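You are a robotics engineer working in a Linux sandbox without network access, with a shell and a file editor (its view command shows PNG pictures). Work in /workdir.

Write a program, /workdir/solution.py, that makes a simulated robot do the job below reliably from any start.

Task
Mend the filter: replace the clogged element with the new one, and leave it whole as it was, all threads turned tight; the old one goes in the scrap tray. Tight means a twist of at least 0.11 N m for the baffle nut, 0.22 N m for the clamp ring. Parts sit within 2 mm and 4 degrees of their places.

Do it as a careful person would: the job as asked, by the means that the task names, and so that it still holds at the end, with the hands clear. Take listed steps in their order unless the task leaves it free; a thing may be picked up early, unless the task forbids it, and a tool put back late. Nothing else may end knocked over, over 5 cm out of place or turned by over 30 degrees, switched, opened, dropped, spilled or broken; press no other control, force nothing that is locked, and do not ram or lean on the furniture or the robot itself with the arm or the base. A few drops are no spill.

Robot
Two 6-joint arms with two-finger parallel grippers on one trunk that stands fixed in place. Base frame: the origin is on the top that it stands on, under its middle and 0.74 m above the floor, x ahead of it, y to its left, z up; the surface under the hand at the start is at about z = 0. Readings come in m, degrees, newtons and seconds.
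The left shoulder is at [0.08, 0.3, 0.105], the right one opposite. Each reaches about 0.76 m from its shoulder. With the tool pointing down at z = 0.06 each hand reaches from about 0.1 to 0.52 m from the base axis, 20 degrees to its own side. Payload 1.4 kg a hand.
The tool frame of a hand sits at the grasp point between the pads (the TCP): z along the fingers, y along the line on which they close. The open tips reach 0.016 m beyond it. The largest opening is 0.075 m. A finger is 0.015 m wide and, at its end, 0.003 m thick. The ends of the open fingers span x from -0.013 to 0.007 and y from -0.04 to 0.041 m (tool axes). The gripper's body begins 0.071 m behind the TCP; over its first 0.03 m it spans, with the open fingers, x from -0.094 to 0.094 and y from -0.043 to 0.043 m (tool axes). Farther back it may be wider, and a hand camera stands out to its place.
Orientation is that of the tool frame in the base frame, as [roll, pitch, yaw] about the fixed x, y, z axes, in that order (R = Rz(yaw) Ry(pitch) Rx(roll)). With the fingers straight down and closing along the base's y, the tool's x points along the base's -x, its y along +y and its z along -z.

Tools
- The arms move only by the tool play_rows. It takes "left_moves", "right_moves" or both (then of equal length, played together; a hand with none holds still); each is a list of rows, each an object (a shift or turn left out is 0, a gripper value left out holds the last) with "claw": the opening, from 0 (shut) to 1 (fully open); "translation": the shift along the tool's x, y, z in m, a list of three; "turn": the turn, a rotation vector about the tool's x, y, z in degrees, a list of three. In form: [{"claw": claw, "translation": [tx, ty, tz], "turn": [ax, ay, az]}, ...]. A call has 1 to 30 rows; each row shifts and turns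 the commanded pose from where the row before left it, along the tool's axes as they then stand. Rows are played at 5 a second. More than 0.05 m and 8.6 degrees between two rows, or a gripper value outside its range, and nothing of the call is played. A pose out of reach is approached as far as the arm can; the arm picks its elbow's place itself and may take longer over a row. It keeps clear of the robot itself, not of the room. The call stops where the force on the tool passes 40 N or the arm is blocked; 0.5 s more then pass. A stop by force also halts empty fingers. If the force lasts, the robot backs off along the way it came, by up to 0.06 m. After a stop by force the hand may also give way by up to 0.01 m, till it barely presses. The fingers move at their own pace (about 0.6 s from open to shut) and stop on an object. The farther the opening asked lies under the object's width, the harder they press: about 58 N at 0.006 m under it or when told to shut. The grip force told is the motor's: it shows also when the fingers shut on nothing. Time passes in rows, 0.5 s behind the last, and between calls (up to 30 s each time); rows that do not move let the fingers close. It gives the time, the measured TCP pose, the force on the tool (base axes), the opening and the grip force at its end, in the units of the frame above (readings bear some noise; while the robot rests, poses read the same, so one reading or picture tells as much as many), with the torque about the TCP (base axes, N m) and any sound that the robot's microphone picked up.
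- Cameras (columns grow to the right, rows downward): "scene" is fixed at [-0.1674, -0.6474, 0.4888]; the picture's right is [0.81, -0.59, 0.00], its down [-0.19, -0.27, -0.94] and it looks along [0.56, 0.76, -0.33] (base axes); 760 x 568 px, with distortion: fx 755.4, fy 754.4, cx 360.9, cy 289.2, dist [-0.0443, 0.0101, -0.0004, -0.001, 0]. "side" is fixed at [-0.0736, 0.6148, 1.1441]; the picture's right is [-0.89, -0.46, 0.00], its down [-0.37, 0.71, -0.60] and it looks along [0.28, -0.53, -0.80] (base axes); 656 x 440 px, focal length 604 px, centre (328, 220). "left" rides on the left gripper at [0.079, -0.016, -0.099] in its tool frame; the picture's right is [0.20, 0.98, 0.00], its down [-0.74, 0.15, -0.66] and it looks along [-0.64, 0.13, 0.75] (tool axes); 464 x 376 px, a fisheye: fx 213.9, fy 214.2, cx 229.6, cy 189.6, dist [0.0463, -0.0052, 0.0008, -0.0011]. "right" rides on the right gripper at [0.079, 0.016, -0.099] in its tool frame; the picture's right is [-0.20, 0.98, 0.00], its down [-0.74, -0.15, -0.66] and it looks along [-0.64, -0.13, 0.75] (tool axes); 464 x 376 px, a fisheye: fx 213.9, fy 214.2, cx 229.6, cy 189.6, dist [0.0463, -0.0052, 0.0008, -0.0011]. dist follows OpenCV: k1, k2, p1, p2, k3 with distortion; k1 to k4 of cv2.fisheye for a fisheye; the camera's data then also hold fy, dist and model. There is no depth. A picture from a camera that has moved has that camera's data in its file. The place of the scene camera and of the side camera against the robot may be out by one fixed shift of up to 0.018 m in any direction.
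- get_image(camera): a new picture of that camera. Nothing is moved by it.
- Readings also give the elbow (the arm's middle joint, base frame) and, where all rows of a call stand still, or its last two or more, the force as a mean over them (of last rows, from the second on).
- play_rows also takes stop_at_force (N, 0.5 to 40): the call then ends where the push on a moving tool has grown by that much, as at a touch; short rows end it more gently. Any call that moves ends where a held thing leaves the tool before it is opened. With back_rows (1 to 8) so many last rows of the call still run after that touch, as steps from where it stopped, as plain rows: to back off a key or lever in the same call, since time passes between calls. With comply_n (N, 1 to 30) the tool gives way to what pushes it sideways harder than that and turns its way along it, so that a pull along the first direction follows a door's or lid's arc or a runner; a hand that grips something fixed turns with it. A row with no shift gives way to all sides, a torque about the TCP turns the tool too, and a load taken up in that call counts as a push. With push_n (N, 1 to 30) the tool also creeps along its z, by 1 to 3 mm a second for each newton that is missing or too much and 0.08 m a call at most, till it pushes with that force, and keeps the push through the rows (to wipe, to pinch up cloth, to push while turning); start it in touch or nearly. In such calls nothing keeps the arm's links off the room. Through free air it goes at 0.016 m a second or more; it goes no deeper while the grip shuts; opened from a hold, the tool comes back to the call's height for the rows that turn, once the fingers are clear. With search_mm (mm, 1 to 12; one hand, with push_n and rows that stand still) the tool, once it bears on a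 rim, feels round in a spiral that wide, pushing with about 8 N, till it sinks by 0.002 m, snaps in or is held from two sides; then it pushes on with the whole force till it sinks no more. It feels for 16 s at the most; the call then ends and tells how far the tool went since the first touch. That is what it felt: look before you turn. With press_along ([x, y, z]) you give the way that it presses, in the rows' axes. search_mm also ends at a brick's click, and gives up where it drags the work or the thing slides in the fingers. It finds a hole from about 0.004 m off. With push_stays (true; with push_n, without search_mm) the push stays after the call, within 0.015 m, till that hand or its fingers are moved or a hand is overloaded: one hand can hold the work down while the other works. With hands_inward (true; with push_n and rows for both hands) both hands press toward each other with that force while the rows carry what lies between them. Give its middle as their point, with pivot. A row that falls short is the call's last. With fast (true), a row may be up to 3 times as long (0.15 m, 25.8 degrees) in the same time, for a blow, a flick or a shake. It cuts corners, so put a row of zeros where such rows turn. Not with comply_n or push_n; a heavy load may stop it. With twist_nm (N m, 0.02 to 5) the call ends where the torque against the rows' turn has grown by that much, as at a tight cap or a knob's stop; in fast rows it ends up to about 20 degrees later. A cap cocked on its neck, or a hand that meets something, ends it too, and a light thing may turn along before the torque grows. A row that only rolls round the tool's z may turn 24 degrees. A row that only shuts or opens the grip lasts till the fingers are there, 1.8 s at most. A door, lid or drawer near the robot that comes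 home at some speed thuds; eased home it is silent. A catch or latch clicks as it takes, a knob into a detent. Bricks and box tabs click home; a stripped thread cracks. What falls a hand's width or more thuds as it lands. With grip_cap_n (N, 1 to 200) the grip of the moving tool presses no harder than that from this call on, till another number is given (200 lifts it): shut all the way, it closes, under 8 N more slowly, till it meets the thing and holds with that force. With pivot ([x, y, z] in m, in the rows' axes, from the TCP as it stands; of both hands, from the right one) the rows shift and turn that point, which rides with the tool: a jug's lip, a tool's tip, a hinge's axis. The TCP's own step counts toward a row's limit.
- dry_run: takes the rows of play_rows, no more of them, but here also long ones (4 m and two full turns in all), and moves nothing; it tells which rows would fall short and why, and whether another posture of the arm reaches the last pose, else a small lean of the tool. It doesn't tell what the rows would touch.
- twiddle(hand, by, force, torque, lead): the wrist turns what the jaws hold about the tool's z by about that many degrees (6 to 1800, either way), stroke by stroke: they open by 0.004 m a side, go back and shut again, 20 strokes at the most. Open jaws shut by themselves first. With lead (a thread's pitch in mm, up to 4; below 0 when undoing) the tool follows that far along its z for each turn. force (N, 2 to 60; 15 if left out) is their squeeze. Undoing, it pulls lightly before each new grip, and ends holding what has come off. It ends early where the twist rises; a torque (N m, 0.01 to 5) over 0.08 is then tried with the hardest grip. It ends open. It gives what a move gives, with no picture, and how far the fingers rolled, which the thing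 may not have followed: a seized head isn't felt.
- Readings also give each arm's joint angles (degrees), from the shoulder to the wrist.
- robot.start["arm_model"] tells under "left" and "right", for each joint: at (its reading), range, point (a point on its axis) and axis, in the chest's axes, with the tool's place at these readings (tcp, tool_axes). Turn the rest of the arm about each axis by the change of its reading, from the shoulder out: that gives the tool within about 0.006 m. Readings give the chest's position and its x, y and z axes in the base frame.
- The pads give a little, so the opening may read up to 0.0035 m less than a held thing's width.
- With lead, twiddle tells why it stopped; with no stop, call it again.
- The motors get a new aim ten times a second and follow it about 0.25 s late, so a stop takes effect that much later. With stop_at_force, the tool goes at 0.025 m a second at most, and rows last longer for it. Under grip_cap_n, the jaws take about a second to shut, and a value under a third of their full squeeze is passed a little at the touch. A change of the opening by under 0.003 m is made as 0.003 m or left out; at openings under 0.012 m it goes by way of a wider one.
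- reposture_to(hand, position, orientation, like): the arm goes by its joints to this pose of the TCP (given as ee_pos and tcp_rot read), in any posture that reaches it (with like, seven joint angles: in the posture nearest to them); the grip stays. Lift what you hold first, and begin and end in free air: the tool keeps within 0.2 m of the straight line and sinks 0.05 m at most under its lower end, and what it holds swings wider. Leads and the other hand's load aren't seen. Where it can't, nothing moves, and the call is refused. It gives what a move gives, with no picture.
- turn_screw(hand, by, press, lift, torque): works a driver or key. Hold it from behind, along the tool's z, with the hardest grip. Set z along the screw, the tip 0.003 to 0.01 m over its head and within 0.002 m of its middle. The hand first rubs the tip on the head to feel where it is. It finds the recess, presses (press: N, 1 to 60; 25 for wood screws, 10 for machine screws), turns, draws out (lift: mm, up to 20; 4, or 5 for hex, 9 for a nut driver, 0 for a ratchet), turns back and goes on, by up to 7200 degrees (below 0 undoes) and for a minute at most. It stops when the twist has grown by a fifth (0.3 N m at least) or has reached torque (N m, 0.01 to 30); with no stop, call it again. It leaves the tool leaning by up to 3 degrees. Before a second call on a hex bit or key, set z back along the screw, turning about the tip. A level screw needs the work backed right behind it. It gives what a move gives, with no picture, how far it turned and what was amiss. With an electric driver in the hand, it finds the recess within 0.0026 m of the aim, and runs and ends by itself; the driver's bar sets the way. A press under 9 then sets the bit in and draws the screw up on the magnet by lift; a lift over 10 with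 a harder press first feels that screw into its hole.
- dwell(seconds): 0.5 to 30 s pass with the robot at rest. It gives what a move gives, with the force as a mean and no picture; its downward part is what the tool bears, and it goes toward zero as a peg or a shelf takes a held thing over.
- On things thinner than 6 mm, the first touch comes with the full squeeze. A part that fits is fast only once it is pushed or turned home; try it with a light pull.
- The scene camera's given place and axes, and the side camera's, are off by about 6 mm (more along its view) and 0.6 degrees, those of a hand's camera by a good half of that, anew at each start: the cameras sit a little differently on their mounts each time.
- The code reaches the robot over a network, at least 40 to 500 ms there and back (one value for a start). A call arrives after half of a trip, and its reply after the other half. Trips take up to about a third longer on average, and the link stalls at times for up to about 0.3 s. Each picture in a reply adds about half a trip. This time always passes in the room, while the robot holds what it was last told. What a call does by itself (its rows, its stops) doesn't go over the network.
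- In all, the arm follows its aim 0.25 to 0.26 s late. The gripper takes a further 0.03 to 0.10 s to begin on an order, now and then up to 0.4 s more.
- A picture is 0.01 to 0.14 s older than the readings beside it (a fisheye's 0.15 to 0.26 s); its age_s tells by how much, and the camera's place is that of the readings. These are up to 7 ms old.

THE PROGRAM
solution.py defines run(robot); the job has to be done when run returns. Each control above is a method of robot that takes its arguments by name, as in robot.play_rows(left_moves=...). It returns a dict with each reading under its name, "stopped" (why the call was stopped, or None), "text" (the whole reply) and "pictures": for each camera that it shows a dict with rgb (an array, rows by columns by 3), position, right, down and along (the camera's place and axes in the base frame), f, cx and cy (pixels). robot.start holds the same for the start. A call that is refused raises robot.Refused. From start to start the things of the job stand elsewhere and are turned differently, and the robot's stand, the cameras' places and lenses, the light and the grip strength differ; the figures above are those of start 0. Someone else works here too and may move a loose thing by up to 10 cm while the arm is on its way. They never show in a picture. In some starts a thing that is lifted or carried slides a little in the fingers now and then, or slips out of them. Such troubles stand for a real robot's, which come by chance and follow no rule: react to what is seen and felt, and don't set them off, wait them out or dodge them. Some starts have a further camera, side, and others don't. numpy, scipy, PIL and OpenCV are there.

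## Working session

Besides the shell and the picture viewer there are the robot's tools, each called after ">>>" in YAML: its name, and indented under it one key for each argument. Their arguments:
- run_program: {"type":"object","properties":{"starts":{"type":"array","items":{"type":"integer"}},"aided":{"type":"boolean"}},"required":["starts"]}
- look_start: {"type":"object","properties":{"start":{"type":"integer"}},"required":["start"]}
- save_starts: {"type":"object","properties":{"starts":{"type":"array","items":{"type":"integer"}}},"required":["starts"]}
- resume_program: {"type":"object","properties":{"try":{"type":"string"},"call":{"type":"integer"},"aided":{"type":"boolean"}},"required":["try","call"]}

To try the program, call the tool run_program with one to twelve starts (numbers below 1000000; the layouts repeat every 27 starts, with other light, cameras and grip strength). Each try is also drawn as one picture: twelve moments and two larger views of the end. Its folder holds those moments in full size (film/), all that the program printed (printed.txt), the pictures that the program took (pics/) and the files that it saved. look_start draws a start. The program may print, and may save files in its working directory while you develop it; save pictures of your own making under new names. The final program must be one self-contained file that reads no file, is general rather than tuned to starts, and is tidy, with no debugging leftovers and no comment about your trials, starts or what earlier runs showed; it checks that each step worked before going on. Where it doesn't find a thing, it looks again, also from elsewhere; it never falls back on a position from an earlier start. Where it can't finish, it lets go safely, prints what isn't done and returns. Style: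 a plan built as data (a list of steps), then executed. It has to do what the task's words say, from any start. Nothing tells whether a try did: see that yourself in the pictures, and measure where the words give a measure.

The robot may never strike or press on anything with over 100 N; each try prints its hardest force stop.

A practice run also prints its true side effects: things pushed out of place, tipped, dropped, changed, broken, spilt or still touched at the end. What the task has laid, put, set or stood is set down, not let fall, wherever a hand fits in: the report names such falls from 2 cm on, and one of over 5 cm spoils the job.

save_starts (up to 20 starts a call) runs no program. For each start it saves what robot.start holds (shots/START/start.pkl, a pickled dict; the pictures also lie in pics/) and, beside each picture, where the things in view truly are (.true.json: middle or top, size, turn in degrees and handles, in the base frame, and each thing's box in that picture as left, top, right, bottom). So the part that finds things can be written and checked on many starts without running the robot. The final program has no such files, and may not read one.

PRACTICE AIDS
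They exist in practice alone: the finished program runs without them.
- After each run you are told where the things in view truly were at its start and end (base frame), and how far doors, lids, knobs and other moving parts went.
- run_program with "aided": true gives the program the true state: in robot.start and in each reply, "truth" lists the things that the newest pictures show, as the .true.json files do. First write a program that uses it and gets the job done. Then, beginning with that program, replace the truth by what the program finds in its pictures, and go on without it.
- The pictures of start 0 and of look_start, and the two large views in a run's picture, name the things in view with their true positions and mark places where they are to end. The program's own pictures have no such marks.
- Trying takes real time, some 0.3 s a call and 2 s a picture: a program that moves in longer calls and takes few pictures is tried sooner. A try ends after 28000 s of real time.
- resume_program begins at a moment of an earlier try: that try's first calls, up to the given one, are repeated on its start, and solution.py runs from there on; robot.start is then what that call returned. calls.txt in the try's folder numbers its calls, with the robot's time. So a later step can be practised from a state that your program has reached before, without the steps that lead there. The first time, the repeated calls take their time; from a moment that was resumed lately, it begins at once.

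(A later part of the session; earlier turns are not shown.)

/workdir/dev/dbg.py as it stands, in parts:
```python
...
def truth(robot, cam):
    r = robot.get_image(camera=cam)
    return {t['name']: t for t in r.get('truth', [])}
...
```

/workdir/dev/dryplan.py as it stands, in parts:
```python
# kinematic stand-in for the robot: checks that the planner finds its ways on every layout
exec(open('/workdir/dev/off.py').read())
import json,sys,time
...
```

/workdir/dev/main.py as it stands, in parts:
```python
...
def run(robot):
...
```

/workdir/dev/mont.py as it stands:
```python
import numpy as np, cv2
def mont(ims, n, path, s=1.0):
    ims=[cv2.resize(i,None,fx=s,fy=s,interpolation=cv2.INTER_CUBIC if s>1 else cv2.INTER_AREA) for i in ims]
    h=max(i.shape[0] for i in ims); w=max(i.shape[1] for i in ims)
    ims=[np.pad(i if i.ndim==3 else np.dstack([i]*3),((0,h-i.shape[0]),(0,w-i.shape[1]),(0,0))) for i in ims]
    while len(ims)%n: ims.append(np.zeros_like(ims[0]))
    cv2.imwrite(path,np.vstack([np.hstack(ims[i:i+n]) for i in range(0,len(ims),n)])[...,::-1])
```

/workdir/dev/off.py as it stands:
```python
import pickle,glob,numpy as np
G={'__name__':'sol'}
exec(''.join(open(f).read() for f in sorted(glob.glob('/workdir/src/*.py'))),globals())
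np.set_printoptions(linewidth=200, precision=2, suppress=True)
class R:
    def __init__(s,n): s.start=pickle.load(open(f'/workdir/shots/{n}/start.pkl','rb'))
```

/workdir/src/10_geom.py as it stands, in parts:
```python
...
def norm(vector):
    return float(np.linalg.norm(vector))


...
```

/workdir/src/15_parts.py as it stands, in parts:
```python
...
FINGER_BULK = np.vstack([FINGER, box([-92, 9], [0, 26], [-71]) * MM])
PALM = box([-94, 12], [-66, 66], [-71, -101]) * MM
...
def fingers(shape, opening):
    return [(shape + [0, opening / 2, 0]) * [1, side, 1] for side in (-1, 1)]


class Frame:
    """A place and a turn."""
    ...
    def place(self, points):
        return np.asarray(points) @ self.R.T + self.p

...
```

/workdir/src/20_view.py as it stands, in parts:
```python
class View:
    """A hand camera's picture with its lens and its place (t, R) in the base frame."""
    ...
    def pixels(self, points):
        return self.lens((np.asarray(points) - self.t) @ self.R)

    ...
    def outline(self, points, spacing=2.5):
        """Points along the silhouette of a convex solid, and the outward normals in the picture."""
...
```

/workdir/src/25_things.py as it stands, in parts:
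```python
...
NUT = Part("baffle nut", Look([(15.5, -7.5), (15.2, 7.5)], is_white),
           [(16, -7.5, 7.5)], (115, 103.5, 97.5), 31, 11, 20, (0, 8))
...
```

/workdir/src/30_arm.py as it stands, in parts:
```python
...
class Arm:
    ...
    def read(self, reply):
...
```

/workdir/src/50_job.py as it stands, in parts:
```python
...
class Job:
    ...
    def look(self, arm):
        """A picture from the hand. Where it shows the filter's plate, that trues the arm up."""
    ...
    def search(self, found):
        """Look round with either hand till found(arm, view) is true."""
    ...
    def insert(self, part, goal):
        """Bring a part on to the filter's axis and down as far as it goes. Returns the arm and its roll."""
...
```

```bash
cd /workdir && cat runs/024_start2/printed.txt | cut -c1-200 | head -120; ls runs/024_start2
```

```text
STEP 0 [0] t=0.0 cpu=1 draw the hands back
STEP 1 [4] t=9.2 cpu=1 find the filter, the scrap tray and the new element
  [23] note_tray right . 0.3 -> 0.6136 [243.7 202.8   0. ]
  [23] fit<spot r new element moved [ 3.7 10.8 -0. ] err [-1.67  1.43 -0.  ] tilt 0 share 0.55
  [27] note_tray right . 0.6136 -> 0.6471 [244.  203.3   0. ]
  [27] fit<spot r new element moved [ 0.7 11.1 -0. ] err [-1.8   1.37 -0.  ] tilt 0 share 0.55
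  [52] note_tray left . 0.6471 -> 0.5063 [244.  203.3   0. ]
  [52] fit<spot l new element moved [ 2.5 -9.9 -0. ] err [-1.4  -0.84 -0.  ] tilt 0 share 0.63
  [56] note_tray left . 0.6471 -> 0.7441 [244.3 202.4   0. ]
  [56] fit<spot l new element moved [ -2.2 -11.2  -0. ] err [-1.5  -0.26 -0.  ] tilt 0 share 0.52
STEP 2 [60] t=81.0 cpu=5 undo the clamp ring
  [137] comes_off clamp ring -60 -> False 
  [143] comes_off clamp ring -60 -> True 
STEP 3 [144] t=260.6 cpu=6 set the bowl and the ring aside
  [144] parking bowl -> goal[ 272. -177.   47.] 
  [147] approach bowl [252.5 -10.9  98. ] goal[ 272. -177.   47.] -> (right [252.5 -10.9 100. ]) lean 14 q [56. 18. 71. 76. 90.  1.]
  [155] lift right bowl -> None hold [-0.4  0.   0.6] lean 14.0 true [-1.3  0.1  0.7] tilt 0 z 166.9
  [157] carry right goal[ 272. -177.   47.] -> 0 
  [159] fit<refit r bowl moved [ 2.3  0.3 -0.5] err [ 1.97 -0.66  0.34] tilt 1 share 0.65
  [159] refit right -> . hold [-2.3 -0.8  1.6] lean 14.7 true [-0.9  0.7  1.7] tilt 1
  [165] fit<confirm r bowl moved [-1.5 -0.9 -0. ] err [ 1.56 -1.76 -0.  ] tilt 0 share 0.76
STEP 4 [165] t=296.0 cpu=7 undo the baffle nut
  [242] comes_off baffle nut 100 -> True 
  [244] lift right baffle nut -> None hold [-0.9  0.  10.6] lean 0.2 true [-1.5 -1.2 10.8] tilt 1 z 121.1
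STEP 5 [244] t=517.8 cpu=8 set the baffle nut aside
  [244] parking baffle nut -> goal[ 323. -302.    8.] 
  [247] carry right goal[ 323. -302.    8.] -> 0 
  [249] fit<refit r baffle nut moved [ 3.  -0.9 -3.7] err [ 3.52 -4.22 -4.56] tilt 0 share 0.94 nofix
  [249] refit right -> . hold [-3.9 -0.9 14.4] lean -0.7 true [-0.4  3.3  9.8] tilt 0
  [255] fit<confirm r baffle nut moved [-2.6  1.8 -0. ] err [-1.5  -3.24 -0.5 ] tilt 0 share 0.55 nofix
STEP 6 [255] t=538.6 cpu=9 put the clogged element in the scrap tray
  [260] approach clogged element [252.5 -10.9  72. ] goal[244. 202.  22.] -> (left [252.5 -10.9  82. ]) lean 15 q [57. 13. 89. 60. 90.  4.]
  [269] lift left clogged element -> None hold [2.5 0.  8.7] lean 15.0 true [ 1.9 -1.7  8.5] tilt 0 z 125.7
  [271] carry left goal[244. 202.  22.] -> 30 
  [273] fit<refit l clogged element moved [ 2.6  0.3 -1.6] err [0.33 2.16 1.04] tilt 1 share 1.00
  [273] refit left -> . hold [ 0.4  0.3 10.8] lean 14.2 true [ 1.  -1.9 11.7] tilt 1
  [273] note_tray left . 0.25 -> 0.6422 [247.9 204.7   0. ]
  [279] fit<confirm l clogged element moved [-0.6  2.   0. ] err [1.04 2.47 0.  ] tilt 0 share 0.69
STEP 7 [279] t=579.0 cpu=10 put the new element on the stem
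  [281] approach new element [120.5  19.7  18. ] goal[253. -11.  72.] -> (left [120.5  19.7  28. ]) lean 15 q [ 77.  -2. 119.  45.  90.   4.]
  [283] fit<confirm l new element moved [-1.6 -1.1  0. ] err [-3.14 -1.32  0.  ] tilt 0 share 0.98
  [286] fit<confirm l new element moved [-0.7 -0.2  0. ] err [-3.83 -1.54  0.  ] tilt 0 share 0.94
  [290] lift left new element -> None hold [1.9 0.  7.5] lean 15.0 true [2.8 2.9 7.2] tilt 1 z 28.9
  [292] carry left goal[253. -11.  72.] -> 0 
  [294] fit<refit l new element moved [-0.5  1.2  1.7] err [ 1.15 -1.25 -2.02] tilt 1 share 1.00
  [294] refit left -> . hold [2.7 0.1 5.6] lean 14.7 true [ 3.7 -0.2  3.2] tilt 1
  [299] feel left 0.113 0 -> None at [ -0.    0.4 111.4]
  [301] feel left 0.072 0 -> None at [-0.1 -0.4 69.6]
  [305] fit<check_height l new element moved [ 0.7 -0.5 -1.5] err [ 0.72 -0.52 -1.47] tilt 0 share 0.94
STEP 8 [305] t=618.8 cpu=12 start the baffle nut on its thread
  [309] approach baffle nut [ 320.2 -300.1    7.5] goal[253. -11. 104.] -> (right [ 320.2 -300.1   18.5]) lean 0 q [  4.  15. 107.  59.  90.   1.]
  [311] fit<confirm r baffle nut moved [ 0.3  0.4 -0. ] err [-1.24 -2.81 -0.5 ] tilt 0 share 0.54 nofix
  [314] fit<confirm r baffle nut moved None err None tilt 0 share 0.38 nofix
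  [314] fit<spot r baffle nut moved [-1.  -0.4 -0. ] err [-1.2  -2.95 -0.5 ] tilt 0 share 0.55 nofix
  [318] lift right baffle nut -> None hold [ 0.1  0.  11.2] lean 0.0 true [-1.7  3.7 11. ] tilt 0 z 22.9
  [321] carry right goal[253. -11. 104.] -> 90 
  [323] fit<refit r baffle nut moved [-2.2  2.3 -3.7] err [-0.81  0.68 -2.66] tilt 0 share 0.94
  [323] refit right -> . hold [-3.1 -0.5 14.9] lean 2.4 true [-2.  -0.4 12.2] tilt 0
  [328] feel right 0.1035 90 -> None at [ -0.5   1.  101.5]
  [331] comes_off baffle nut -90 . -> False 
STEP 9 [332] t=670.0 cpu=13 tighten the baffle nut
  [404] stroke baffle nut 100 92 -> None tq 0.0
  [405] stroke baffle nut 92 84 -> None tq 0.02
  [406] stroke baffle nut 84 76 -> None tq 0.04
  [407] stroke baffle nut 76 68 -> None tq 0.07
  [408] stroke baffle nut 68 60 -> None tq 0.09
  [409] stroke baffle nut 60 52 -> None tq 0.27
  [410] stroke baffle nut 52 44 -> None tq 0.31
  [411] stroke baffle nut 44 36 -> None tq 0.45
  [415] fit<check_height r baffle nut moved [ 0.1  0.1 -1.6] err [ 0.12  0.13 -2.13] tilt 0 share 0.75
STEP 10 [415] t=893.8 cpu=15 put the bowl and the ring back
  [418] approach bowl [ 270.5 -177.7   47. ] goal[253. -11.  98.] -> (right [ 270.5 -177.7   49. ]) lean 14 q [ 31.  -6. 111.  61.  90.   1.]
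  [420] fit<confirm r bowl moved [-0.1 -0.  -0. ] err [ 1.5 -1.8 -0. ] tilt 0 share 0.84
  [423] fit<confirm r bowl moved [-0.  -0.3 -0. ] err [ 1.48 -2.1  -0.  ] tilt 0 share 0.59
  [427] lift right bowl -> None hold [1.3 0.  2.9] lean 14.4 true [1.5 1.7 2.8] tilt 0 z 60.0
  [429] carry right goal[253. -11.  98.] -> 0 
  [431] fit<refit r bowl moved [ 1.2  0.7 -0.2] err [ 2.17  0.93 -1.  ] tilt 0 share 0.49
  [431] refit right -> . hold [ 0.1 -0.6  3.4] lean 15.2 true [1.8 0.6 1.9] tilt 0
  [437] feel right 0.146 0 -> None at [ -0.1  -1.3 142.1]
  [439] feel right 0.098 0 -> None at [-0.   0.7 97.6]
  [443] fit<check_height r bowl moved [-0.3  0.2  0.2] err [-0.29  0.16  0.19] tilt 0 share 1.00
STEP 11 [443] t=938.7 cpu=16 start the clamp ring on its thread
  [463] comes_off clamp ring -125 -> False 
STEP 12 [464] t=975.1 cpu=17 tighten the clamp ring
  [530] stroke clamp ring -60 -66 -> None tq 0.08
  [531] stroke clamp ring -66 -72 -> None tq 0.06
  [532] stroke clamp ring -72 -78 -> None tq 0.05
  [533] stroke clamp ring -78 -84 -> None tq 0.02
  [534] stroke clamp ring -84 -90 -> None tq 0.04
  [535] stroke clamp ring -90 -96 -> None tq 0.05
  [536] stroke clamp ring -96 -102 -> None tq 0.06
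  [537] stroke clamp ring -102 -108 -> None tq 0.04
  [538] stroke clamp ring -108 -114 -> None tq 0.06
  [539] stroke clamp ring -114 -120 -> None tq 0.21
  [543] stroke clamp ring -60 -66 -> None tq 0.44
  [544] stroke clamp ring -66 -72 -> None tq 0.64
  [548] fit<check_height r clamp ring moved [ 0.5 -0.6  0.6] err [ 0.45 -0.56  0.56] tilt 0 share 0.61
STEP 13 [548] t=1147.2 cpu=18 take the hands clear
DONE 550
SUMMARY                                                                                                                                                                                                 
calls.txt
ck_0.pkl
ck_1.pkl
ck_10.pkl
ck_11.pkl
ck_12.pkl
ck_13.pkl
ck_2.pkl
ck_3.pkl
ck_4.pkl
ck_5.pkl
ck_6.pkl
ck_7.pkl
ck_8.pkl
ck_9.pkl
film
film.png
log.txt
pics
printed.txt
shots.pkl
solution.py
```

```bash
cd /workdir && cat runs/024_start9/printed.txt | cut -c1-200 | sed -n 8,100p; grep -E '^1(3[5-9]|4[0-9]|5[0-9]) ' runs/024_start9/log.txt | cut -c1-220
```

```text
  [60] note_tray left . 0.7104 -> 0.5547 [249.1 325.2   0. ]
  [60] fit<spot l new element moved [ 6.6 -8.7 -0. ] err [ 0.81 -0.52 -0.  ] tilt 0 share 0.55
  [64] note_tray left . 0.7104 -> 0.8505 [248.9 326.4   0. ]
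  [64] fit<spot l new element moved [  4.3 -10.5  -0. ] err [ 0.48  1.84 -0.  ] tilt 0 share 0.57
STEP 2 [64] t=85.7 cpu=5 undo the clamp ring
  [123] comes_off clamp ring 130 -> False 
  [129] comes_off clamp ring 130 -> False 
  [135] comes_off clamp ring 130 -> False 
  [141] comes_off clamp ring 130 -> False 
  [145] !! stopped in row 15 (left hand): the held thing left the tool; the commanded pose is now the measured one {} o 0.0
Trying to undo the clamp ring: the left arm was held up (stopped in row 15 (left hand): the held thing left the tool; the commanded pose is now the measured one).
  [163] comes_off clamp ring 130 -> True 
STEP 3 [164] t=302.1 cpu=6 set the bowl and the ring aside
  [164] parking bowl -> goal[268. 151.  47.] 
  [167] approach bowl [146.   66.2  98. ] goal[268. 151.  47.] -> (left [146.   66.2 100. ]) lean 14 q [ 64. -13. 105.  74.  89.  -3.]
  [176] lift left bowl -> None hold [1.1 0.  1.9] lean 14.1 true [ 1.2 -1.   2.3] tilt 1 z 163.4
  [178] carry left goal[268. 151.  47.] -> 0 
  [180] fit<refit l bowl moved [-0.4 -0.1  1.4] err [-0.12  0.47  0.26] tilt 0 share 0.92
  [180] refit left -> . hold [ 1.1 -0.2  0.4] lean 12.5 true [ 0.8 -0.6  0.8] tilt 0
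  [186] fit<confirm l bowl moved [-2.   1.6 -0. ] err [ 0.17  0.4  -0.  ] tilt 0 share 0.91
STEP 4 [186] t=341.0 cpu=8 undo the baffle nut
  [263] comes_off baffle nut 100 -> False 
  [269] comes_off baffle nut 100 -> True 
  [271] lift left baffle nut -> None hold [-1.   0.  14.7] lean -0.1 true [-0.8 -0.2 10.1] tilt 0 z 115.4
STEP 5 [271] t=581.5 cpu=9 set the baffle nut aside
  [271] parking baffle nut -> goal[ 58. -61.   8.] 
  [273] carry left goal[ 58. -61.   8.] -> 30 
  [275] fit<refit l baffle nut moved [ 1.3 -1.2  2.4] err [-0.72 -1.63 -0.6 ] tilt 0 share 0.95
  [275] refit left -> . hold [-2.7  0.5 12.4] lean 1.3 true [-1.7  2.  11.8] tilt 0
  [281] fit<confirm l baffle nut moved [-0.1  3.1 -0. ] err [-1.75 -1.06 -0.5 ] tilt 0 share 0.63
STEP 6 [281] t=597.9 cpu=10 put the clogged element in the scrap tray
  [284] approach clogged element [146.   66.2  72. ] goal[249. 326.  22.] -> (left [146.   66.2  82. ]) lean 15 q [ 63. -16. 117.  62.  89.  -3.]
  [296] lift left clogged element -> None hold [ 1.6  0.  14.6] lean 14.6 true [ 1.9  0.1 14.3] tilt 0 z 131.7
  [299] carry left goal[249. 326.  22.] -> 0 
  [301] fit<refit l clogged element moved [ 2.3  1.2 -1.7] err [ 1.66  4.1  -3.61] tilt 1 share 1.00 nofix
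  [301] refit left -> . hold [-0.4  0.4 16.9] lean 14.2 true [ 1.4 -3.  12.7] tilt 1
  [301] note_tray left . 0.25 -> 0.6471 [249.7 330.7   0. ]
  [307] fit<confirm l clogged element moved [-4.4 -3.8 -0. ] err [-1.49  4.34 -0.  ] tilt 0 share 0.72 nofix
STEP 7 [307] t=640.2 cpu=12 put the new element on the stem
  [309] approach new element [258.8   1.7  18. ] goal[146.  66.  72.] -> (left [258.8   1.7  28. ]) lean 15 q [ 51.  10. 104.  50.  81. -32.]
  [311] fit<confirm l new element moved [-0.4  0.7 -0. ] err [ 0.45  0.14 -0.  ] tilt 0 share 0.75
  [314] fit<confirm l new element moved [-0.  -0.6 -0. ] err [ 0.41 -0.45 -0.  ] tilt 0 share 0.65
  [321] lift left new element -> None hold [ 5.   0.  12.8] lean 15.6 true [ 6.  -0.  12.6] tilt 1 z 31.0
  [323] carry left goal[146.  66.  72.] -> 0 
  [325] fit<refit l new element moved [ 1.2 -1.7 -2.6] err [ 1.71 -1.88 -1.43] tilt 1 share 1.00
  [325] refit left -> . hold [ 3.8  0.4 15.9] lean 14.1 true [ 5.7 -0.4 13.9] tilt 1
  [330] feel left 0.113 0 -> None at [  0.1  -0.8 111.3]
  [332] feel left 0.072 0 -> None at [ 1.2 -1.2 71.3]
  [336] fit<check_height l new element moved [ 0.8 -0.3 -0.7] err [ 0.77 -1.32 -0.72] tilt 0 share 0.95
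STEP 8 [336] t=686.0 cpu=14 start the baffle nut on its thread
Trying to start the baffle nut on its thread: the left arm was held up (out of reach).
Trying to start the baffle nut on its thread: the left arm was held up (out of reach).
Traceback (most recent call last):
  File "solution.py", line 1618, in run
    if not perform(job, *step):
           ~~~~~~~^^^^^^^^^^^^
  File "solution.py", line 1461, in perform
    action(job, *things)
    ~~~~~~^^^^^^^^^^^^^^
  File "solution.py", line 1378, in start_nut
    arm, roll = self.insert(NUT, goal)
                ~~~~~~~~~~~^^^^^^^^^^^
  File "solution.py", line 1283, in insert
    arm = self.take(part, goal)
  File "solution.py", line 1167, in take
    arm, tool = self.approach(part, frame, goal)
                ~~~~~~~~~~~~~^^^^^^^^^^^^^^^^^^^
  File "solution.py", line 1553, in g
    r = f(job, *a, **k)
  File "solution.py", line 1137, in approach
    if self.try_travel(arm, self.hover(part, frame, tool), part.opening):
       ~~~~~~~~~~~~~~~^^^^^^^^^^^^^^^^^^^^^^^^^^^^^^^^^^^^^^^^^^^^^^^^^^
  File "solution.py", line 977, in try_travel
    if not self.go(arm, arm.reach(frame), arm.opening):
           ~~~~~~~^^^^^^^^^^^^^^^^^^^^^^^^^^^^^^^^^^^^
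  File "solution.py", line 963, in go
    if path is None or not arm.may_follow(path):
                           ~~~~~~~~~~~~~~^^^^^^
  File "solution.py", line 703, in may_follow
    self.relax()
    ~~~~~~~~~~^^
  File "solution.py", line 650, in relax
    self.read(self.robot.reposture_to(
              ~~~~~~~~~~~~~~~~~~~~~~~^
  File "solution.py", line 1503, in g
    r = f(**kw)
135 t=247.1 l line<comes_off n=4 p=[0.1511, 0.0896, 0.0829] o=0.0578 g=29.8 f=[-1.2, -4.6, 2.9] tq=[-0.1, -0.01, -0.06]  
136 t=248.1 l swing_back<undo n=1 p=[0.1503, 0.1009, 0.0733] o=0.0748 g=0.7 f=[0.4, -1.4, 0.6] tq=[-0.01, -0.02, 0.02]  
137 t=252.1 l orbit<swing_back n=17 p=[0.1578, 0.097, 0.0752] o=0.0748 g=0.2 f=[-0.8, 1.2, -0.6] tq=[-0.03, 0.0, 0.01]  
138 t=254.0 l grip<undo n=1 p=[0.1581, 0.0975, 0.0751] o=0.0582 g=32.4 f=[-1.4, 2.1, -0.7] tq=[-0.2, 0.08, 0.06]  
139 t=257.6 l orbit<stroke n=15 p=[0.1541, 0.0871, 0.0817] o=0.0578 g=30.0 f=[-1.4, -3.7, 1.1] tq=[-0.01, -0.02, -0.04]  
140 t=259.1 l line<comes_off n=4 p=[0.1541, 0.0881, 0.0862] o=0.0578 g=29.9 f=[-1.9, -6.4, -3.9] tq=[-0.03, -0.03, 0.02]  
141 t=260.5 l line<comes_off n=4 p=[0.1516, 0.0897, 0.0835] o=0.0578 g=30.1 f=[-1.5, -5.8, 1.7] tq=[-0.02, 0.01, 0.02]  
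142 t=261.5 l swing_back<undo n=1 p=[0.1512, 0.1021, 0.0731] o=0.0748 g=0.1 f=[-0.8, -0.5, 1.0] tq=[-0.06, 0.02, 0.03]  
143 t=265.5 l orbit<swing_back n=17 p=[0.159, 0.0976, 0.0748] o=0.0748 g=0.1 f=[-1.0, 1.4, 0.0] tq=[-0.03, 0.0, 0.04]  
144 t=267.4 l grip<undo n=1 p=[0.1591, 0.0975, 0.0747] o=0.0582 g=31.7 f=[-1.4, 1.8, 0.1] tq=[-0.11, -0.07, 0.04]  
145 t=272.1 l orbit<stroke n=15 p=[0.1731, 0.1285, 0.0622] o=0.0 g=42.6 f=[0.9, -0.4, 0.8] tq=[0.03, -0.03, 0.0] stopped in row 15 (left hand): the held thing left the tool; the commanded pose is now the measured one 
146 t=273.1 l recover<perform n=1 p=[0.1647, 0.1321, 0.0622] o=0.0197 g=0.1 f=[-0.5, 3.6, 2.9] tq=[-0.03, 0.01, -0.01]  
147 t=274.7 l try_travel<travel n=1 p=[0.143, 0.1431, 0.0654] o=0.0739 g=0.0 f=[-4.6, 6.5, 8.3] tq=[-0.05, -0.17, 0.12]  
150 t=282.2 l go<try_travel n=28 p=[0.1583, 0.1012, 0.0835] o=0.0745 g=0.1 f=[0.7, 0.3, 0.3] tq=[-0.02, 0.04, 0.01]  
153 t=286.3 l orbit<enter n=11 p=[0.1583, 0.1017, 0.0748] o=0.0745 g=0.0 f=[-1.0, 2.2, -0.6] tq=[0.01, 0.0, 0.04]  
156 t=289.0 l line<settle n=4 p=[0.1581, 0.0991, 0.0757] o=0.0745 g=0.0 f=[-1.0, 1.4, -0.2] tq=[-0.01, -0.03, -0.03]  
157 t=290.4 l line<settle n=4 p=[0.1588, 0.0983, 0.0755] o=0.0745 g=0.1 f=[-0.4, 2.2, -0.5] tq=[0.02, 0.03, -0.01]  
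158 t=291.8 l line<settle n=4 p=[0.1588, 0.0981, 0.0755] o=0.0745 g=0.1 f=[-0.5, 1.4, -0.1] tq=[0.04, -0.04, -0.02]  
159 t=293.2 l line<settle n=4 p=[0.1588, 0.098, 0.0755] o=0.0745 g=0.0 f=[-0.2, 1.7, -0.4] tq=[0.03, 0.03, -0.03]  
```

```bash
cd /workdir && cat runs/024_start4/printed.txt | cut -c1-200 | sed -n '/STEP 6/,/STEP 8/p'; cat runs/024_start1/printed.txt | cut -c1-200 | sed -n '/STEP 8/,/STEP 9/p';  cat runs/024_start5/printed.txt | cut -c1-200 | sed -n '/STEP 8/,/STEP 9/p'
```

```text
STEP 6 [250] t=540.7 cpu=9 put the clogged element in the scrap tray
  [253] approach clogged element [271.9  70.2  72. ] goal[337. 328.  22.] -> (left [271.9  70.2  82. ]) lean 15 q [52.  6. 99. 59. 90.  3.]
  [262] lift left clogged element -> None hold [ 3.   0.  10.5] lean 15.3 true [ 3.5 -0.8 11. ] tilt 0 z 127.6
  [264] carry left goal[337. 328.  22.] -> 0 
  [266] fit<refit l clogged element moved [ 1.9  0.3 -2. ] err [ 0.66  3.98 -2.08] tilt 1 share 1.00 nofix
  [266] refit left -> . hold [ 1.7  0.3 12.8] lean 14.5 true [ 1.8 -3.7 10.6] tilt 1
  [266] note_tray left . 0.25 -> 0.5909 [336.2 330.    0. ]
  [272] fit<confirm l clogged element moved [-12.5  -0.1  -0. ] err [-1.09  4.83 -0.  ] tilt 0 share 0.81 nofix
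Trying to put the clogged element in the scrap tray: the clogged element isn't where it was set down.
  [276] approach clogged element [324.1 327.6  22. ] goal[336. 330.  22.] -> (left [324.1 327.6  32. ]) lean 15 q [ -2. -11. 126.  48.  87.  -6.]
  [278] fit<confirm l clogged element moved [ 1.4 -1.4 -0. ] err [ 0.35  3.46 -0.  ] tilt 0 share 0.82
  [281] fit<confirm l clogged element moved [1.4 0.1 0. ] err [ 1.74  3.53 -0.  ] tilt 0 share 0.88
  [288] lift left clogged element -> None hold [-0.7  0.   9.3] lean 14.7 true [-0.1 -3.4  8.5] tilt 1 z 39.3
  [290] carry left goal[336. 330.  22.] -> 0 
  [292] fit<refit l clogged element moved [0.8 0.4 0.1] err [ 1.7   4.65 -0.05] tilt 0 share 1.00 nofix
  [292] refit left -> . hold [-1.5  0.4  9.5] lean 14.5 true [ 0.1 -4.3  9. ] tilt 0
  [292] note_tray left . 0.25 -> 0.625 [338.8 329.8   0. ]
  [298] fit<confirm l clogged element moved [-7.5 -0.4 -0. ] err [ 0.27  4.03 -0.  ] tilt 0 share 0.82 nofix
STEP 7 [298] t=611.1 cpu=13 put the new element on the stem
  [300] approach new element [390.6 135.1  18. ] goal[272.  70.  72.] -> (left [390.6 135.1  28. ]) lean 15 q [30. 17. 98. 50. 97. 32.]
  [302] fit<confirm l new element moved [ 0.7  1.3 -0. ] err [ 0.84  0.29 -0.  ] tilt 0 share 0.69
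  [305] fit<confirm l new element moved [-0.1  0.  -0. ] err [ 0.74  0.32 -0.  ] tilt 0 share 0.57
  [312] lift left new element -> None hold [2.4 0.  9.9] lean 14.9 true [ 3.2 -0.2  9.6] tilt 0 z 31.9
  [314] carry left goal[272.  70.  72.] -> 0 
  [316] fit<refit l new element moved [ 1.3 -1.3 -2.3] err [ 0.09 -1.02 -1.29] tilt 1 share 1.00
  [316] refit left -> . hold [ 1.2  0.2 12.6] lean 12.9 true [ 1.7  0.8 11.1] tilt 1
  [321] feel left 0.113 0 -> None at [  2.7  -2.8 111.1]
  [323] feel left 0.072 0 -> None at [ 1.1 -2.2 71.6]
  [327] fit<check_height l new element moved [ 0.4 -1.  -1.2] err [ 0.43 -1.01 -1.17] tilt 0 share 0.93
STEP 8 [327] t=655.1 cpu=15 start the baffle nut on its thread
STEP 8 [296] t=639.8 cpu=13 start the baffle nut on its thread
  [300] approach baffle nut [343.2 454.2   7.5] goal[265. 111. 104.] -> (left [343.2 454.2  18.5]) lean 0 q [-26.  22.  95.  60.  89.   0.]
  [302] fit<confirm l baffle nut moved [ 0.3  0.2 -0. ] err [-3.46  3.65 -0.5 ] tilt 0 share 0.47 nofix
  [305] fit<confirm l baffle nut moved None err None tilt 0 share 0.30 nofix
  [305] fit<spot l baffle nut moved None err None tilt 0 share 0.28 nofix
  DROPPED baffle nut (array([ 82.33, 339.77,   8.  ]), (0, -109.0)) (array([0.13, 0.07, 0.01]), 0, -12.0)
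  [309] approach baffle nut [346.9 450.7   8. ] goal[265. 111. 104.] -> (left [346.9 450.7  19. ]) lean -0 q [-25.  23.  94.  61.  89.   1.]
  [311] fit<confirm l baffle nut moved [-4.   4.4 -0. ] err [-3.98  4.44 -0.  ] tilt 0 share 0.51 nofix
  [314] fit<confirm l baffle nut moved None err None tilt 0 share 0.43 nofix
  [314] fit<spot l baffle nut moved [ 1.1  1.2 -0. ] err [-3.91  4.56 -0.5 ] tilt 0 share 0.46 nofix
  [321] lift left baffle nut -> None hold [-1.   0.  10.7] lean -0.2 true [-1.9 -5.7 11.6] tilt 0 z 20.9
  [324] carry left goal[265. 111. 104.] -> 90 
  [326] fit<refit l baffle nut moved [ 0.2  1.3 -4.6] err [ 0.41  2.18 -3.32] tilt 1 share 0.88
  [326] refit left -> . hold [-2.2  0.7 15.3] lean 0.7 true [-0.2 -0.4 12. ] tilt 1
  [330] feel left 0.1035 90 -> None at [  0.4  -0.8 104.4]
  [333] comes_off baffle nut -35 . -> False 
STEP 9 [334] t=700.9 cpu=15 tighten the baffle nut
STEP 8 [306] t=668.0 cpu=13 start the baffle nut on its thread
  [310] approach baffle nut [ 318.4 -363.4    7.5] goal[259. -49. 104.] -> (right [ 318.4 -363.4   18.5]) lean -0 q [-11.  15. 105.  57.  90.   5.]
  [312] fit<confirm r baffle nut moved [-4.7  0.2 -0. ] err [-2.53 -5.55 -0.5 ] tilt 0 share 0.51 nofix
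  [315] fit<confirm r baffle nut moved None err None tilt 0 share 0.34 nofix
  [315] fit<spot r baffle nut moved None err None tilt 0 share 0.31 nofix
  DROPPED baffle nut (array([  57.05, -308.65,    8.  ]), (0, 160.0)) (array([ 0.12, -0.04,  0.01]), 0, -32.0)
  [319] approach baffle nut [ 316.3 -357.6    8. ] goal[259. -49. 104.] -> (right [ 316.3 -357.6   19. ]) lean -0 q [-10.  14. 106.  57.  90.   5.]
  [321] fit<confirm r baffle nut moved None err None tilt 0 share 0.40 nofix
  [321] fit<spot r baffle nut moved [-1.1  0.6 -0. ] err [-2.21 -5.06 -0.5 ] tilt 0 share 0.56 nofix
  [324] fit<confirm r baffle nut moved None err None tilt 0 share 0.39 nofix
  [324] fit<spot r baffle nut moved [-0.9  0.3 -0. ] err [-2.9  -5.37 -0.5 ] tilt 0 share 0.45 nofix
  [331] lift right baffle nut -> None hold [-0.2  0.  10.9] lean -0.2 true [-1.7  5.3 11.1] tilt 0 z 20.2
  [334] carry right goal[259. -49. 104.] -> 90 
  [336] fit<refit r baffle nut moved [-2.1  3.  -5.6] err [-0.91  0.97 -3.01] tilt 1 share 0.92
  [336] refit right -> . hold [-3.8 -0.8 16.5] lean 1.6 true [-2.5 -0.7 13.5] tilt 1
  [341] feel right 0.1035 90 -> None at [ -0.4   0.8 101. ]
  [344] comes_off baffle nut -90 . -> False 
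STEP 9 [345] t=739.6 cpu=14 tighten the baffle nut
```

```bash
cd /workdir && ls runs/024_start9/film runs/024_start9/pics | head -40; grep -E '^(11[5-9]|12[0-9]|13[0-4]|16[0-4]) ' runs/024_start9/log.txt | cut -c1-170; tail -5 runs/024_start9/log.txt | cut -c1-250; sed -n '143,147p' runs/024_start9/calls.txt | cut -c1-300
```

```text
runs/024_start9/film:
00_0s.png
01_36s.png
02_63s.png
03_96s.png
04_124s.png
05_183s.png
06_228s.png
07_316s.png
08_396s.png
09_550s.png
10_648s.png
11_719s.png

runs/024_start9/pics:
000_left.json
000_left.png
000_right.json
000_right.png
000_scene.json
000_scene.png
000_side.json
000_side.png
009_right.json
009_right.png
014_right.json
014_right.png
018_right.json
018_right.png
023_right.json
023_right.png
028_right.json
028_right.png
033_right.json
033_right.png
038_right.json
038_right.png
044_left.json
044_left.png
049_left.json
115 t=203.7 l orbit<swing_back n=16 p=[0.1588, 0.0971, 0.0741] o=0.075 g=0.0 f=[-1.0, 1.2, -0.5] tq=[-0.02, 0.01, 0.03]  
116 t=205.3 l grip<undo n=1 p=[0.1599, 0.0972, 0.0735] o=0.058 g=20.7 f=[-0.5, 1.5, -0.2] tq=[-0.07, 0.09, 0.04]  
117 t=208.9 l orbit<stroke n=15 p=[0.1577, 0.0984, 0.0756] o=0.0578 g=21.4 f=[1.9, 2.8, 3.5] tq=[0.06, 0.12, -0.08]  
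118 t=209.9 l swing_back<undo n=1 p=[0.1577, 0.0956, 0.0744] o=0.0748 g=0.0 f=[0.7, -0.3, -0.1] tq=[0.0, 0.02, -0.01]  
119 t=213.7 l orbit<swing_back n=16 p=[0.1586, 0.0965, 0.0739] o=0.0748 g=0.1 f=[-0.1, 1.5, -0.5] tq=[-0.03, 0.01, 0.0]  
120 t=215.5 l grip<undo n=1 p=[0.1593, 0.0971, 0.0738] o=0.0578 g=21.3 f=[-2.9, 0.8, -1.1] tq=[-0.15, 0.06, 0.07]  
121 t=219.2 l orbit<stroke n=15 p=[0.1577, 0.0982, 0.0757] o=0.0578 g=21.9 f=[3.1, 0.9, 3.5] tq=[0.16, 0.16, -0.1]  
122 t=220.4 l line<comes_off n=3 p=[0.1577, 0.0989, 0.0762] o=0.0578 g=21.1 f=[-0.1, -3.8, -11.9] tq=[-0.04, 0.1, -0.08]  
123 t=221.3 l line<comes_off n=2 p=[0.1587, 0.0986, 0.0757] o=0.0578 g=21.2 f=[1.8, -0.3, 2.7] tq=[0.24, 0.3, 0.0]  
124 t=222.3 l swing_back<undo n=1 p=[0.1593, 0.0968, 0.0763] o=0.0748 g=0.0 f=[1.0, -1.2, 0.3] tq=[0.05, 0.0, 0.03]  
125 t=226.2 l orbit<swing_back n=16 p=[0.1583, 0.0963, 0.0745] o=0.0748 g=0.1 f=[-1.2, 1.9, -1.2] tq=[-0.04, 0.02, -0.02]  
126 t=227.8 l grip<undo n=1 p=[0.1586, 0.0974, 0.0743] o=0.0584 g=21.7 f=[-1.3, 2.4, -0.6] tq=[-0.02, 0.06, 0.08]  
127 t=231.4 l orbit<stroke n=15 p=[0.1574, 0.0973, 0.0766] o=0.0582 g=20.9 f=[0.9, 3.0, 4.4] tq=[0.11, 0.06, -0.04]  
128 t=232.6 l line<comes_off n=3 p=[0.1576, 0.0984, 0.0821] o=0.0582 g=21.1 f=[-0.8, -1.2, -1.8] tq=[-0.01, -0.06, 0.03]  
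129 t=233.6 l line<comes_off n=2 p=[0.1583, 0.0979, 0.0769] o=0.0584 g=21.5 f=[1.7, 0.0, 1.4] tq=[0.18, 0.22, -0.02]  
130 t=234.6 l swing_back<undo n=1 p=[0.158, 0.0969, 0.0778] o=0.075 g=0.1 f=[0.9, -1.6, -0.4] tq=[0.05, 0.01, 0.03]  
131 t=238.5 l orbit<swing_back n=16 p=[0.1581, 0.097, 0.0757] o=0.075 g=0.1 f=[-1.6, 1.5, 0.1] tq=[-0.02, 0.0, 0.08]  
132 t=240.4 l grip<undo n=1 p=[0.1583, 0.0974, 0.075] o=0.0582 g=31.9 f=[0.1, 1.1, -0.2] tq=[-0.1, 0.09, 0.02]  
133 t=244.0 l orbit<stroke n=15 p=[0.1528, 0.0847, 0.0814] o=0.0575 g=29.2 f=[-2.0, -4.7, 0.0] tq=[-0.11, 0.03, -0.1]  
134 t=245.7 l line<comes_off n=4 p=[0.1531, 0.0885, 0.0858] o=0.0578 g=29.6 f=[-3.6, -7.6, -4.4] tq=[-0.01, -0.03, -0.03]  
160 t=295.1 l grip<undo n=1 p=[0.1584, 0.097, 0.0755] o=0.0578 g=33.5 f=[-0.2, 3.1, 0.7] tq=[-0.07, 0.04, 0.02]  
161 t=298.5 l orbit<stroke n=14 p=[0.1546, 0.0892, 0.0825] o=0.0582 g=29.1 f=[-0.5, -1.7, 0.6] tq=[-0.04, -0.01, -0.03]  
162 t=299.7 l line<comes_off n=3 p=[0.155, 0.0916, 0.088] o=0.0582 g=29.6 f=[-1.5, -4.9, -4.3] tq=[0.0, -0.03, 0.02]  
163 t=301.1 l line<comes_off n=4 p=[0.1544, 0.092, 0.0822] o=0.0582 g=29.3 f=[-1.3, -0.6, 6.8] tq=[0.04, -0.16, 0.06]  
164 t=302.1 l undo<perform n=1 p=[0.1566, 0.0989, 0.0736] o=0.075 g=0.1 f=[-1.1, -0.6, 0.4] tq=[0.01, 0.04, -0.01]  
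340 t=693.8 l recover<perform n=1 p=[0.0682, -0.0278, 0.074] o=0.075 g=0.1 f=[-0.1, -0.4, -0.5] tq=[0.01, -0.01, -0.06]  
346 t=702.9 l go<try_travel n=30 p=[0.3327, 0.3617, 0.1643] o=0.075 g=0.1 f=[1.5, -0.4, 0.7] tq=[0.03, -0.02, 0.01]  
347 t=709.5 l go<try_travel n=30 p=[0.2386, 0.4731, 0.1845] o=0.075 g=0.1 f=[0.1, 1.0, 0.6] tq=[-0.02, 0.04, -0.03]  
348 t=716.0 l go<try_travel n=30 p=[0.1924, 0.014, 0.0916] o=0.075 g=0.1 f=[-0.3, 0.3, 0.7] tq=[0.03, -0.01, 0.0]  
349 t=718.0 l go<try_travel n=13 p=[0.0684, -0.027, 0.0663] o=0.075 g=0.1 f=[0.3, -0.5, 1.0] tq=[-0.02, 0.0, -0.04]  
143 265.5 s play_rows
144 267.4 s play_rows
145 272.1 s play_rows
146 273.1 s play_rows
147 274.7 s play_rows
```

View /workdir/runs/024_start9/film.png

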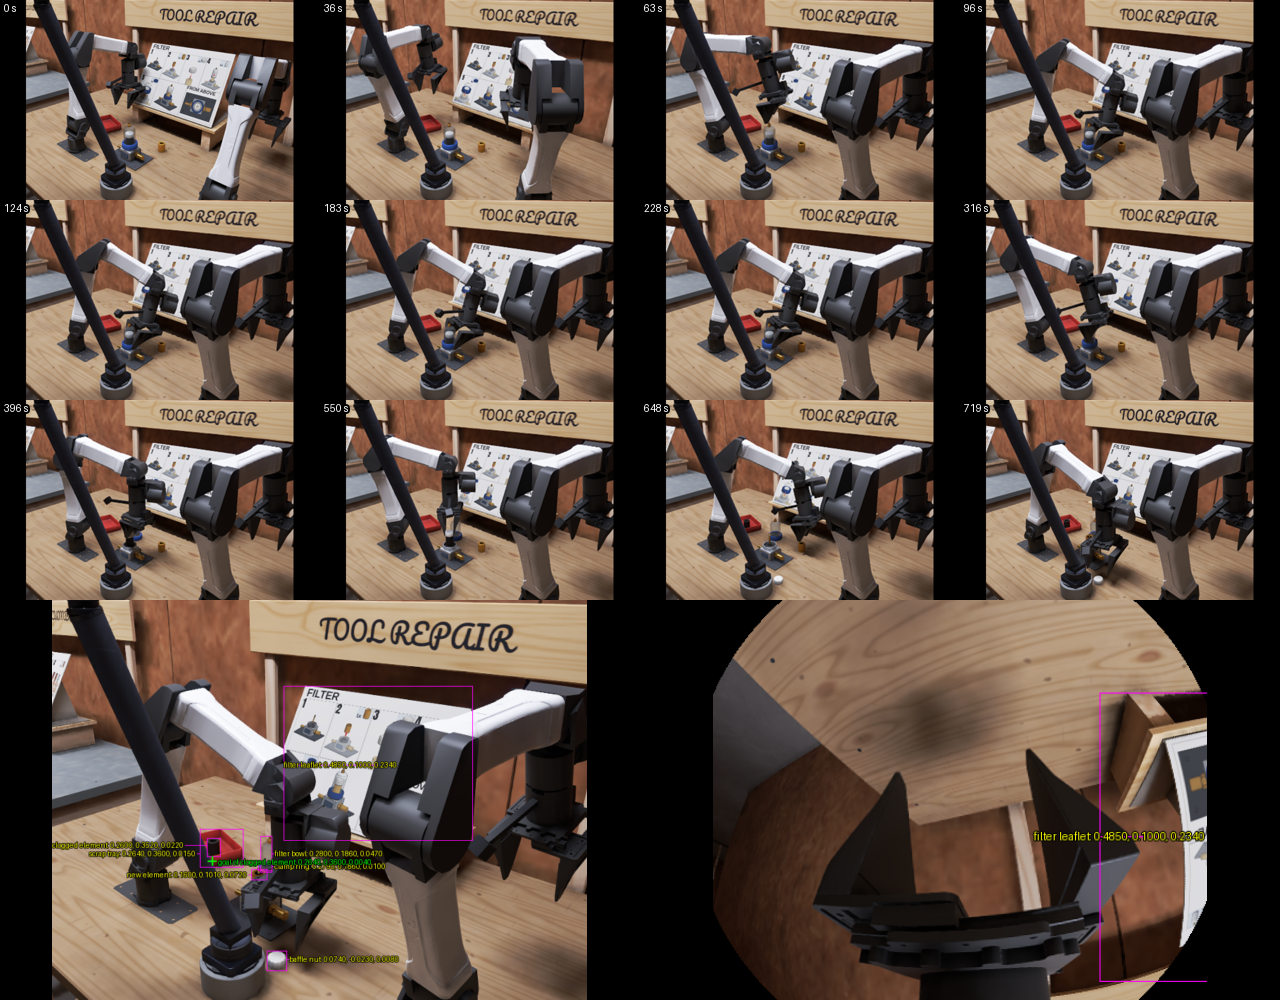

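```bash
cd /workdir && cat > /tmp/a.py <<'E'
import re,glob,numpy as np
for s in (1,2,3,4,5,6,7,8,9,10,13,25):
    L=open(f'runs/024_start{s}/log.txt').read().splitlines()
    def g(l,k): return np.array(eval(re.search(r' '+k+r'=(\[.*?\])',l).group(1)))
    out=[]; i=0
    while i<len(L):
        if 'line<comes_off' in L[i]:
            a,b=L[i-1],L[i]
            o=float(re.search(r' o=(\S+)',b).group(1))
            out.append('%s %.1f/%.0f'%('R' if o>.05 else 'N',(g(b,'p')-g(a,'p'))[2]*1e3,g(b,'f')[2])); i+=1
        i+=1
    print(s,' | '.join(out))
E
python3 /tmp/a.py; for s in 1 2 3 4 7 8 10; do echo "== $s"; grep stroke runs/024_start$s/printed.txt | awk '{printf "%s%s ", substr($3,1,1), $NF} END {print ""}' | cut -c1-700; done
```

```text
1 R 0.6/-7 | R 4.7/-2 | R 7.1/-2 | N 10.1/-2 | N 0.9/-16 | R 0.4/0
2 R 1.1/-8 | R 9.6/-2 | N 7.5/-1 | N 1.2/-15 | R 0.8/-5
3 R 1.2/-10 | R 9.5/-2 | N 10.2/-1 | N 0.8/-14 | R 0.7/-6
4 R 0.7/-4 | R 4.5/-1 | R 6.4/-1 | N 9.8/-1 | N 1.1/-15 | R 4.5/-9
5 R 0.7/-4 | R 8.6/-1 | N 7.1/-1 | N 0.7/-14
6 R 0.8/-11 | R 7.7/-1 | N 12.3/-1 | N 0.7/-15
7 R 0.2/-9 | R 7.8/-3 | N 6.6/-1 | N 0.9/-14 | R 1.0/-9
8 R 0.5/-6 | R 7.3/-1 | N 9.7/-1 | N 0.7/-15 | R 2.1/-10
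9 R 0.5/-12 | R 5.5/-2 | R 4.4/-4 | R 4.5/-4 | R 5.5/-4 | N 0.8/-13 | N 8.7/-1
10 R 0.1/-5 | R 8.7/-1 | N 8.8/-1 | N 0.6/-14
13 R 0.8/-10 | R 7.4/-1 | N 7.7/-1
25 R 1.3/-11 | R 7.3/-1
== 1
b0.02 b0.02 b0.04 b0.04 b0.05 b0.04 b0.05 b0.22 b0.34 b0.22 b0.48 c0.09 c0.1 c0.04 c0.08 c0.09 c0.04 c0.06 c0.07 c0.09 c0.05 c0.09 c0.08 c0.06 c0.39 c0.46 c0.79 c0.53 c0.64 c1.07 c0.66 c0.42 c1.1 c0.65 c0.35 c0.9 
== 2
b0.0 b0.02 b0.04 b0.07 b0.09 b0.27 b0.31 b0.45 c0.08 c0.06 c0.05 c0.02 c0.04 c0.05 c0.06 c0.04 c0.06 c0.21 c0.44 c0.64 
== 3
b0.02 b0.03 b0.04 b0.04 b0.03 b0.01 b0.13 b0.17 b0.34 b0.48 c0.08 c0.06 c0.1 c0.05 c0.06 c0.04 c0.05 c0.08 c0.03 c0.06 c0.05 c0.07 c0.21 c0.56 c0.64 
== 4
b0.04 b0.05 b0.03 b0.04 b0.01 b0.04 b0.05 b0.01 b0.02 b0.04 b0.03 b0.08 b0.04 b0.06 b0.25 b0.47 c0.07 c0.07 c0.05 c0.06 c0.05 c0.05 c0.02 c0.04 c0.03 c0.16 c0.5 c0.8 
== 7
b0.08 b0.05 b0.05 b0.03 b0.06 b0.01 b0.06 b0.27 b0.48 c0.06 c0.06 c0.04 c0.12 c0.03 c0.04 c0.04 c0.06 c0.06 c0.06 c0.07 c0.02 c0.16 c0.47 c0.54 c0.35 c0.63 c0.69 c0.45 c0.69 c0.92 c0.77 c0.54 c0.41 c0.67 c0.67 c0.49 c0.64 c0.72 c0.73 c0.36 c0.62 c0.96 
== 8
b0.06 b0.05 b0.02 b0.08 b0.06 b0.2 b0.41 c0.06 c0.06 c0.07 c0.05 c0.05 c0.08 c0.03 c0.03 c0.17 c0.58 c0.57 c0.63 c0.85 
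== 10
b0.04 b0.07 b0.03 b0.04 b0.03 b0.04 b0.22 b0.4 b0.54 b0.68 b0.16 b0.55 b0.19 b0.62 
```

```bash
cd /workdir && cat > dev/ld.py <<'E'
exec(open('/workdir/dev/off.py').read())
import sys; sys.path.insert(0,'/workdir/dev')
from mont import mont
class Shot: pass
def load(r):
    S,k=pickle.load(open(f'/workdir/runs/{r}/shots.pkl','rb'))
    out=[]
    for s in S:
        o=Shot(); o.__dict__.update(s); o.run=r
        o.view=View(s['view']); o.view.rgb=s['view']['rgb'].astype(np.float32); o.tool=Frame(*s['tool']); o.site=k['site'] and Frame(*k['site'])
        o.blockers=[o.tool.place(x) for x in fingers(FINGER_BULK,o.opening)+[PALM]]
        out.append(o)
    return out
def loadall(p): return [s for d in sorted(glob.glob(f'/workdir/runs/{p}_start*/shots.pkl')) for s in load(d.split('/')[-2])]
def zoom(v,c,half=50,s=6,dots=(),text='',gamma=.8):
    c=v.pixels(c); x0,y0=int(np.clip(c[0]-half,0,464-2*half)),int(np.clip(c[1]-half,0,376-2*half))
    im=cv2.resize(np.clip(255*(v.rgb/255)**gamma,0,255).astype(np.uint8)[y0:y0+2*half,x0:x0+2*half],None,fx=s,fy=s,interpolation=cv2.INTER_CUBIC)
    for px,col in dots:
        for p in (np.asarray(px).reshape(-1,2)-[x0,y0]+.5)*s-.5: cv2.circle(im,(int(round(p[0])),int(round(p[1]))),1,col,-1)
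    cv2.putText(im,text,(3,14),0,.45,(0,255,0),1)
    return im
E
cat > /tmp/a.py <<'E'
exec(open('/workdir/dev/ld.py').read())
S=loadall('024')
ims=[]
for s in S:
    t=s.truth.get('baffle nut')
    if t and s.fixed and ((s.hold and s.hold[0]=='baffle nut' and 'insert' in s.tag) or 'check_height<tighten' in s.tag and s.opening<.06) and s.run[9:] in '1 2 3 4 5 10'.split():
        f=Frame(t[0]); v=s.view
        ims.append(zoom(v,f.p,40,4,[(v.pixels(v.outline(f.place(NUT.look.points),5)[0]),(255,0,0))],s.run[9:]+' '+s.tag[:12]))
print(len(ims)); mont(ims[:12],4,'v/m.png')
E
python3 /tmp/a.py
```

```text
9
```

View /workdir/v/m.png

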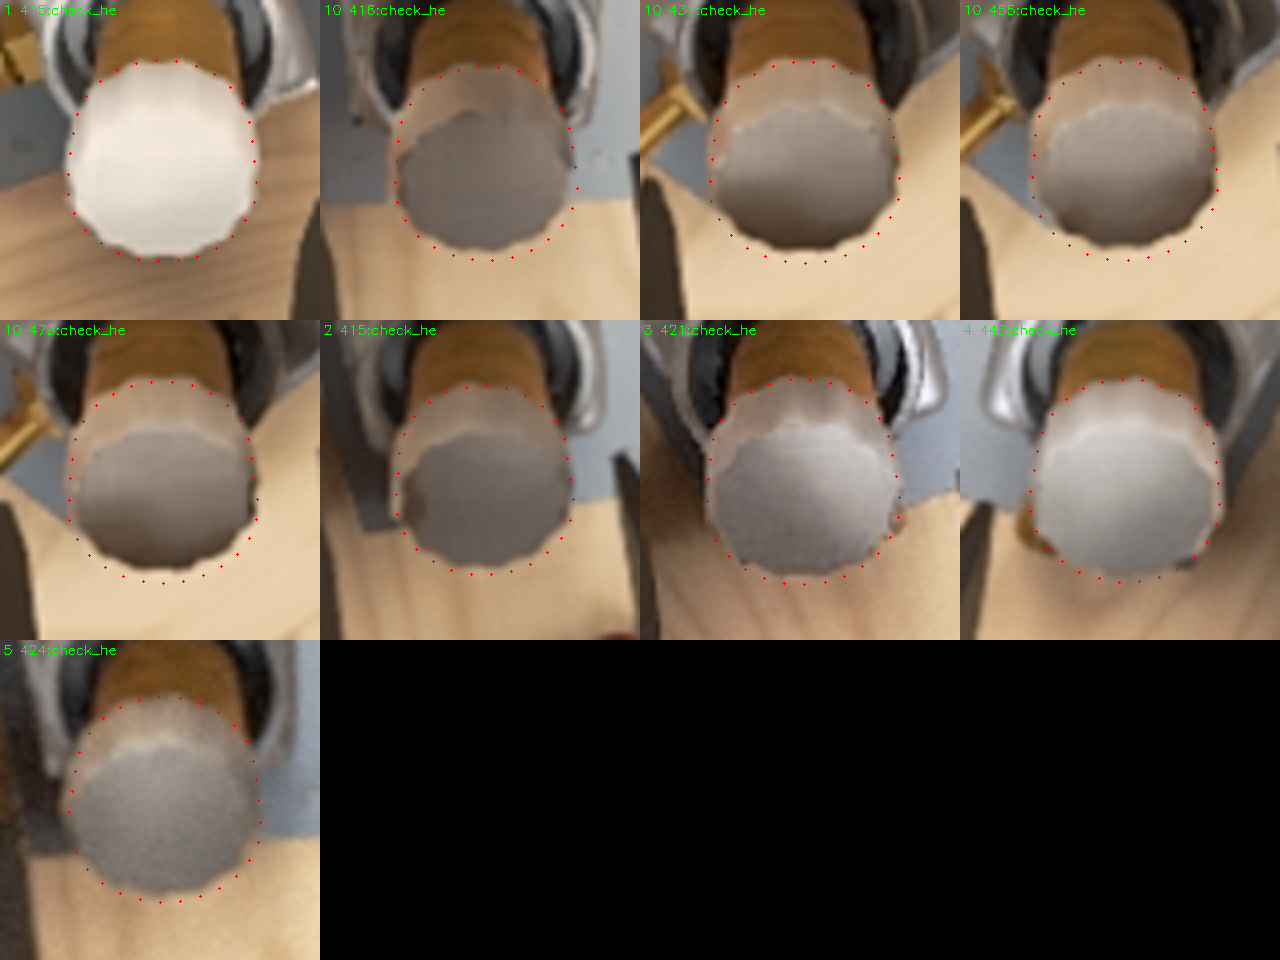

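```bash
cd /workdir && cat > /tmp/a.py <<'E'
exec(open('/workdir/dev/ld.py').read())
S=loadall('024')
ims=[]
for s in S:
    t=s.truth.get('baffle nut')
    if t and 'confirm' in s.tag and t[0][2]<.012 and norm(t[0]-s.tool.p)<.07 and s.run[9:] in '1 5 13 10 3'.split() and sum(i[0]==s.run for i in ims)<4:
        f=Frame(t[0]); v=s.view
        ims.append((s.run,zoom(v,f.p,40,3,[],s.run[9:]+' '+s.tag[:12])))
print(len(ims)); mont([i[1] for i in ims[:20]],5,'v/m.png')
E
python3 /tmp/a.py
```

```text
18
```

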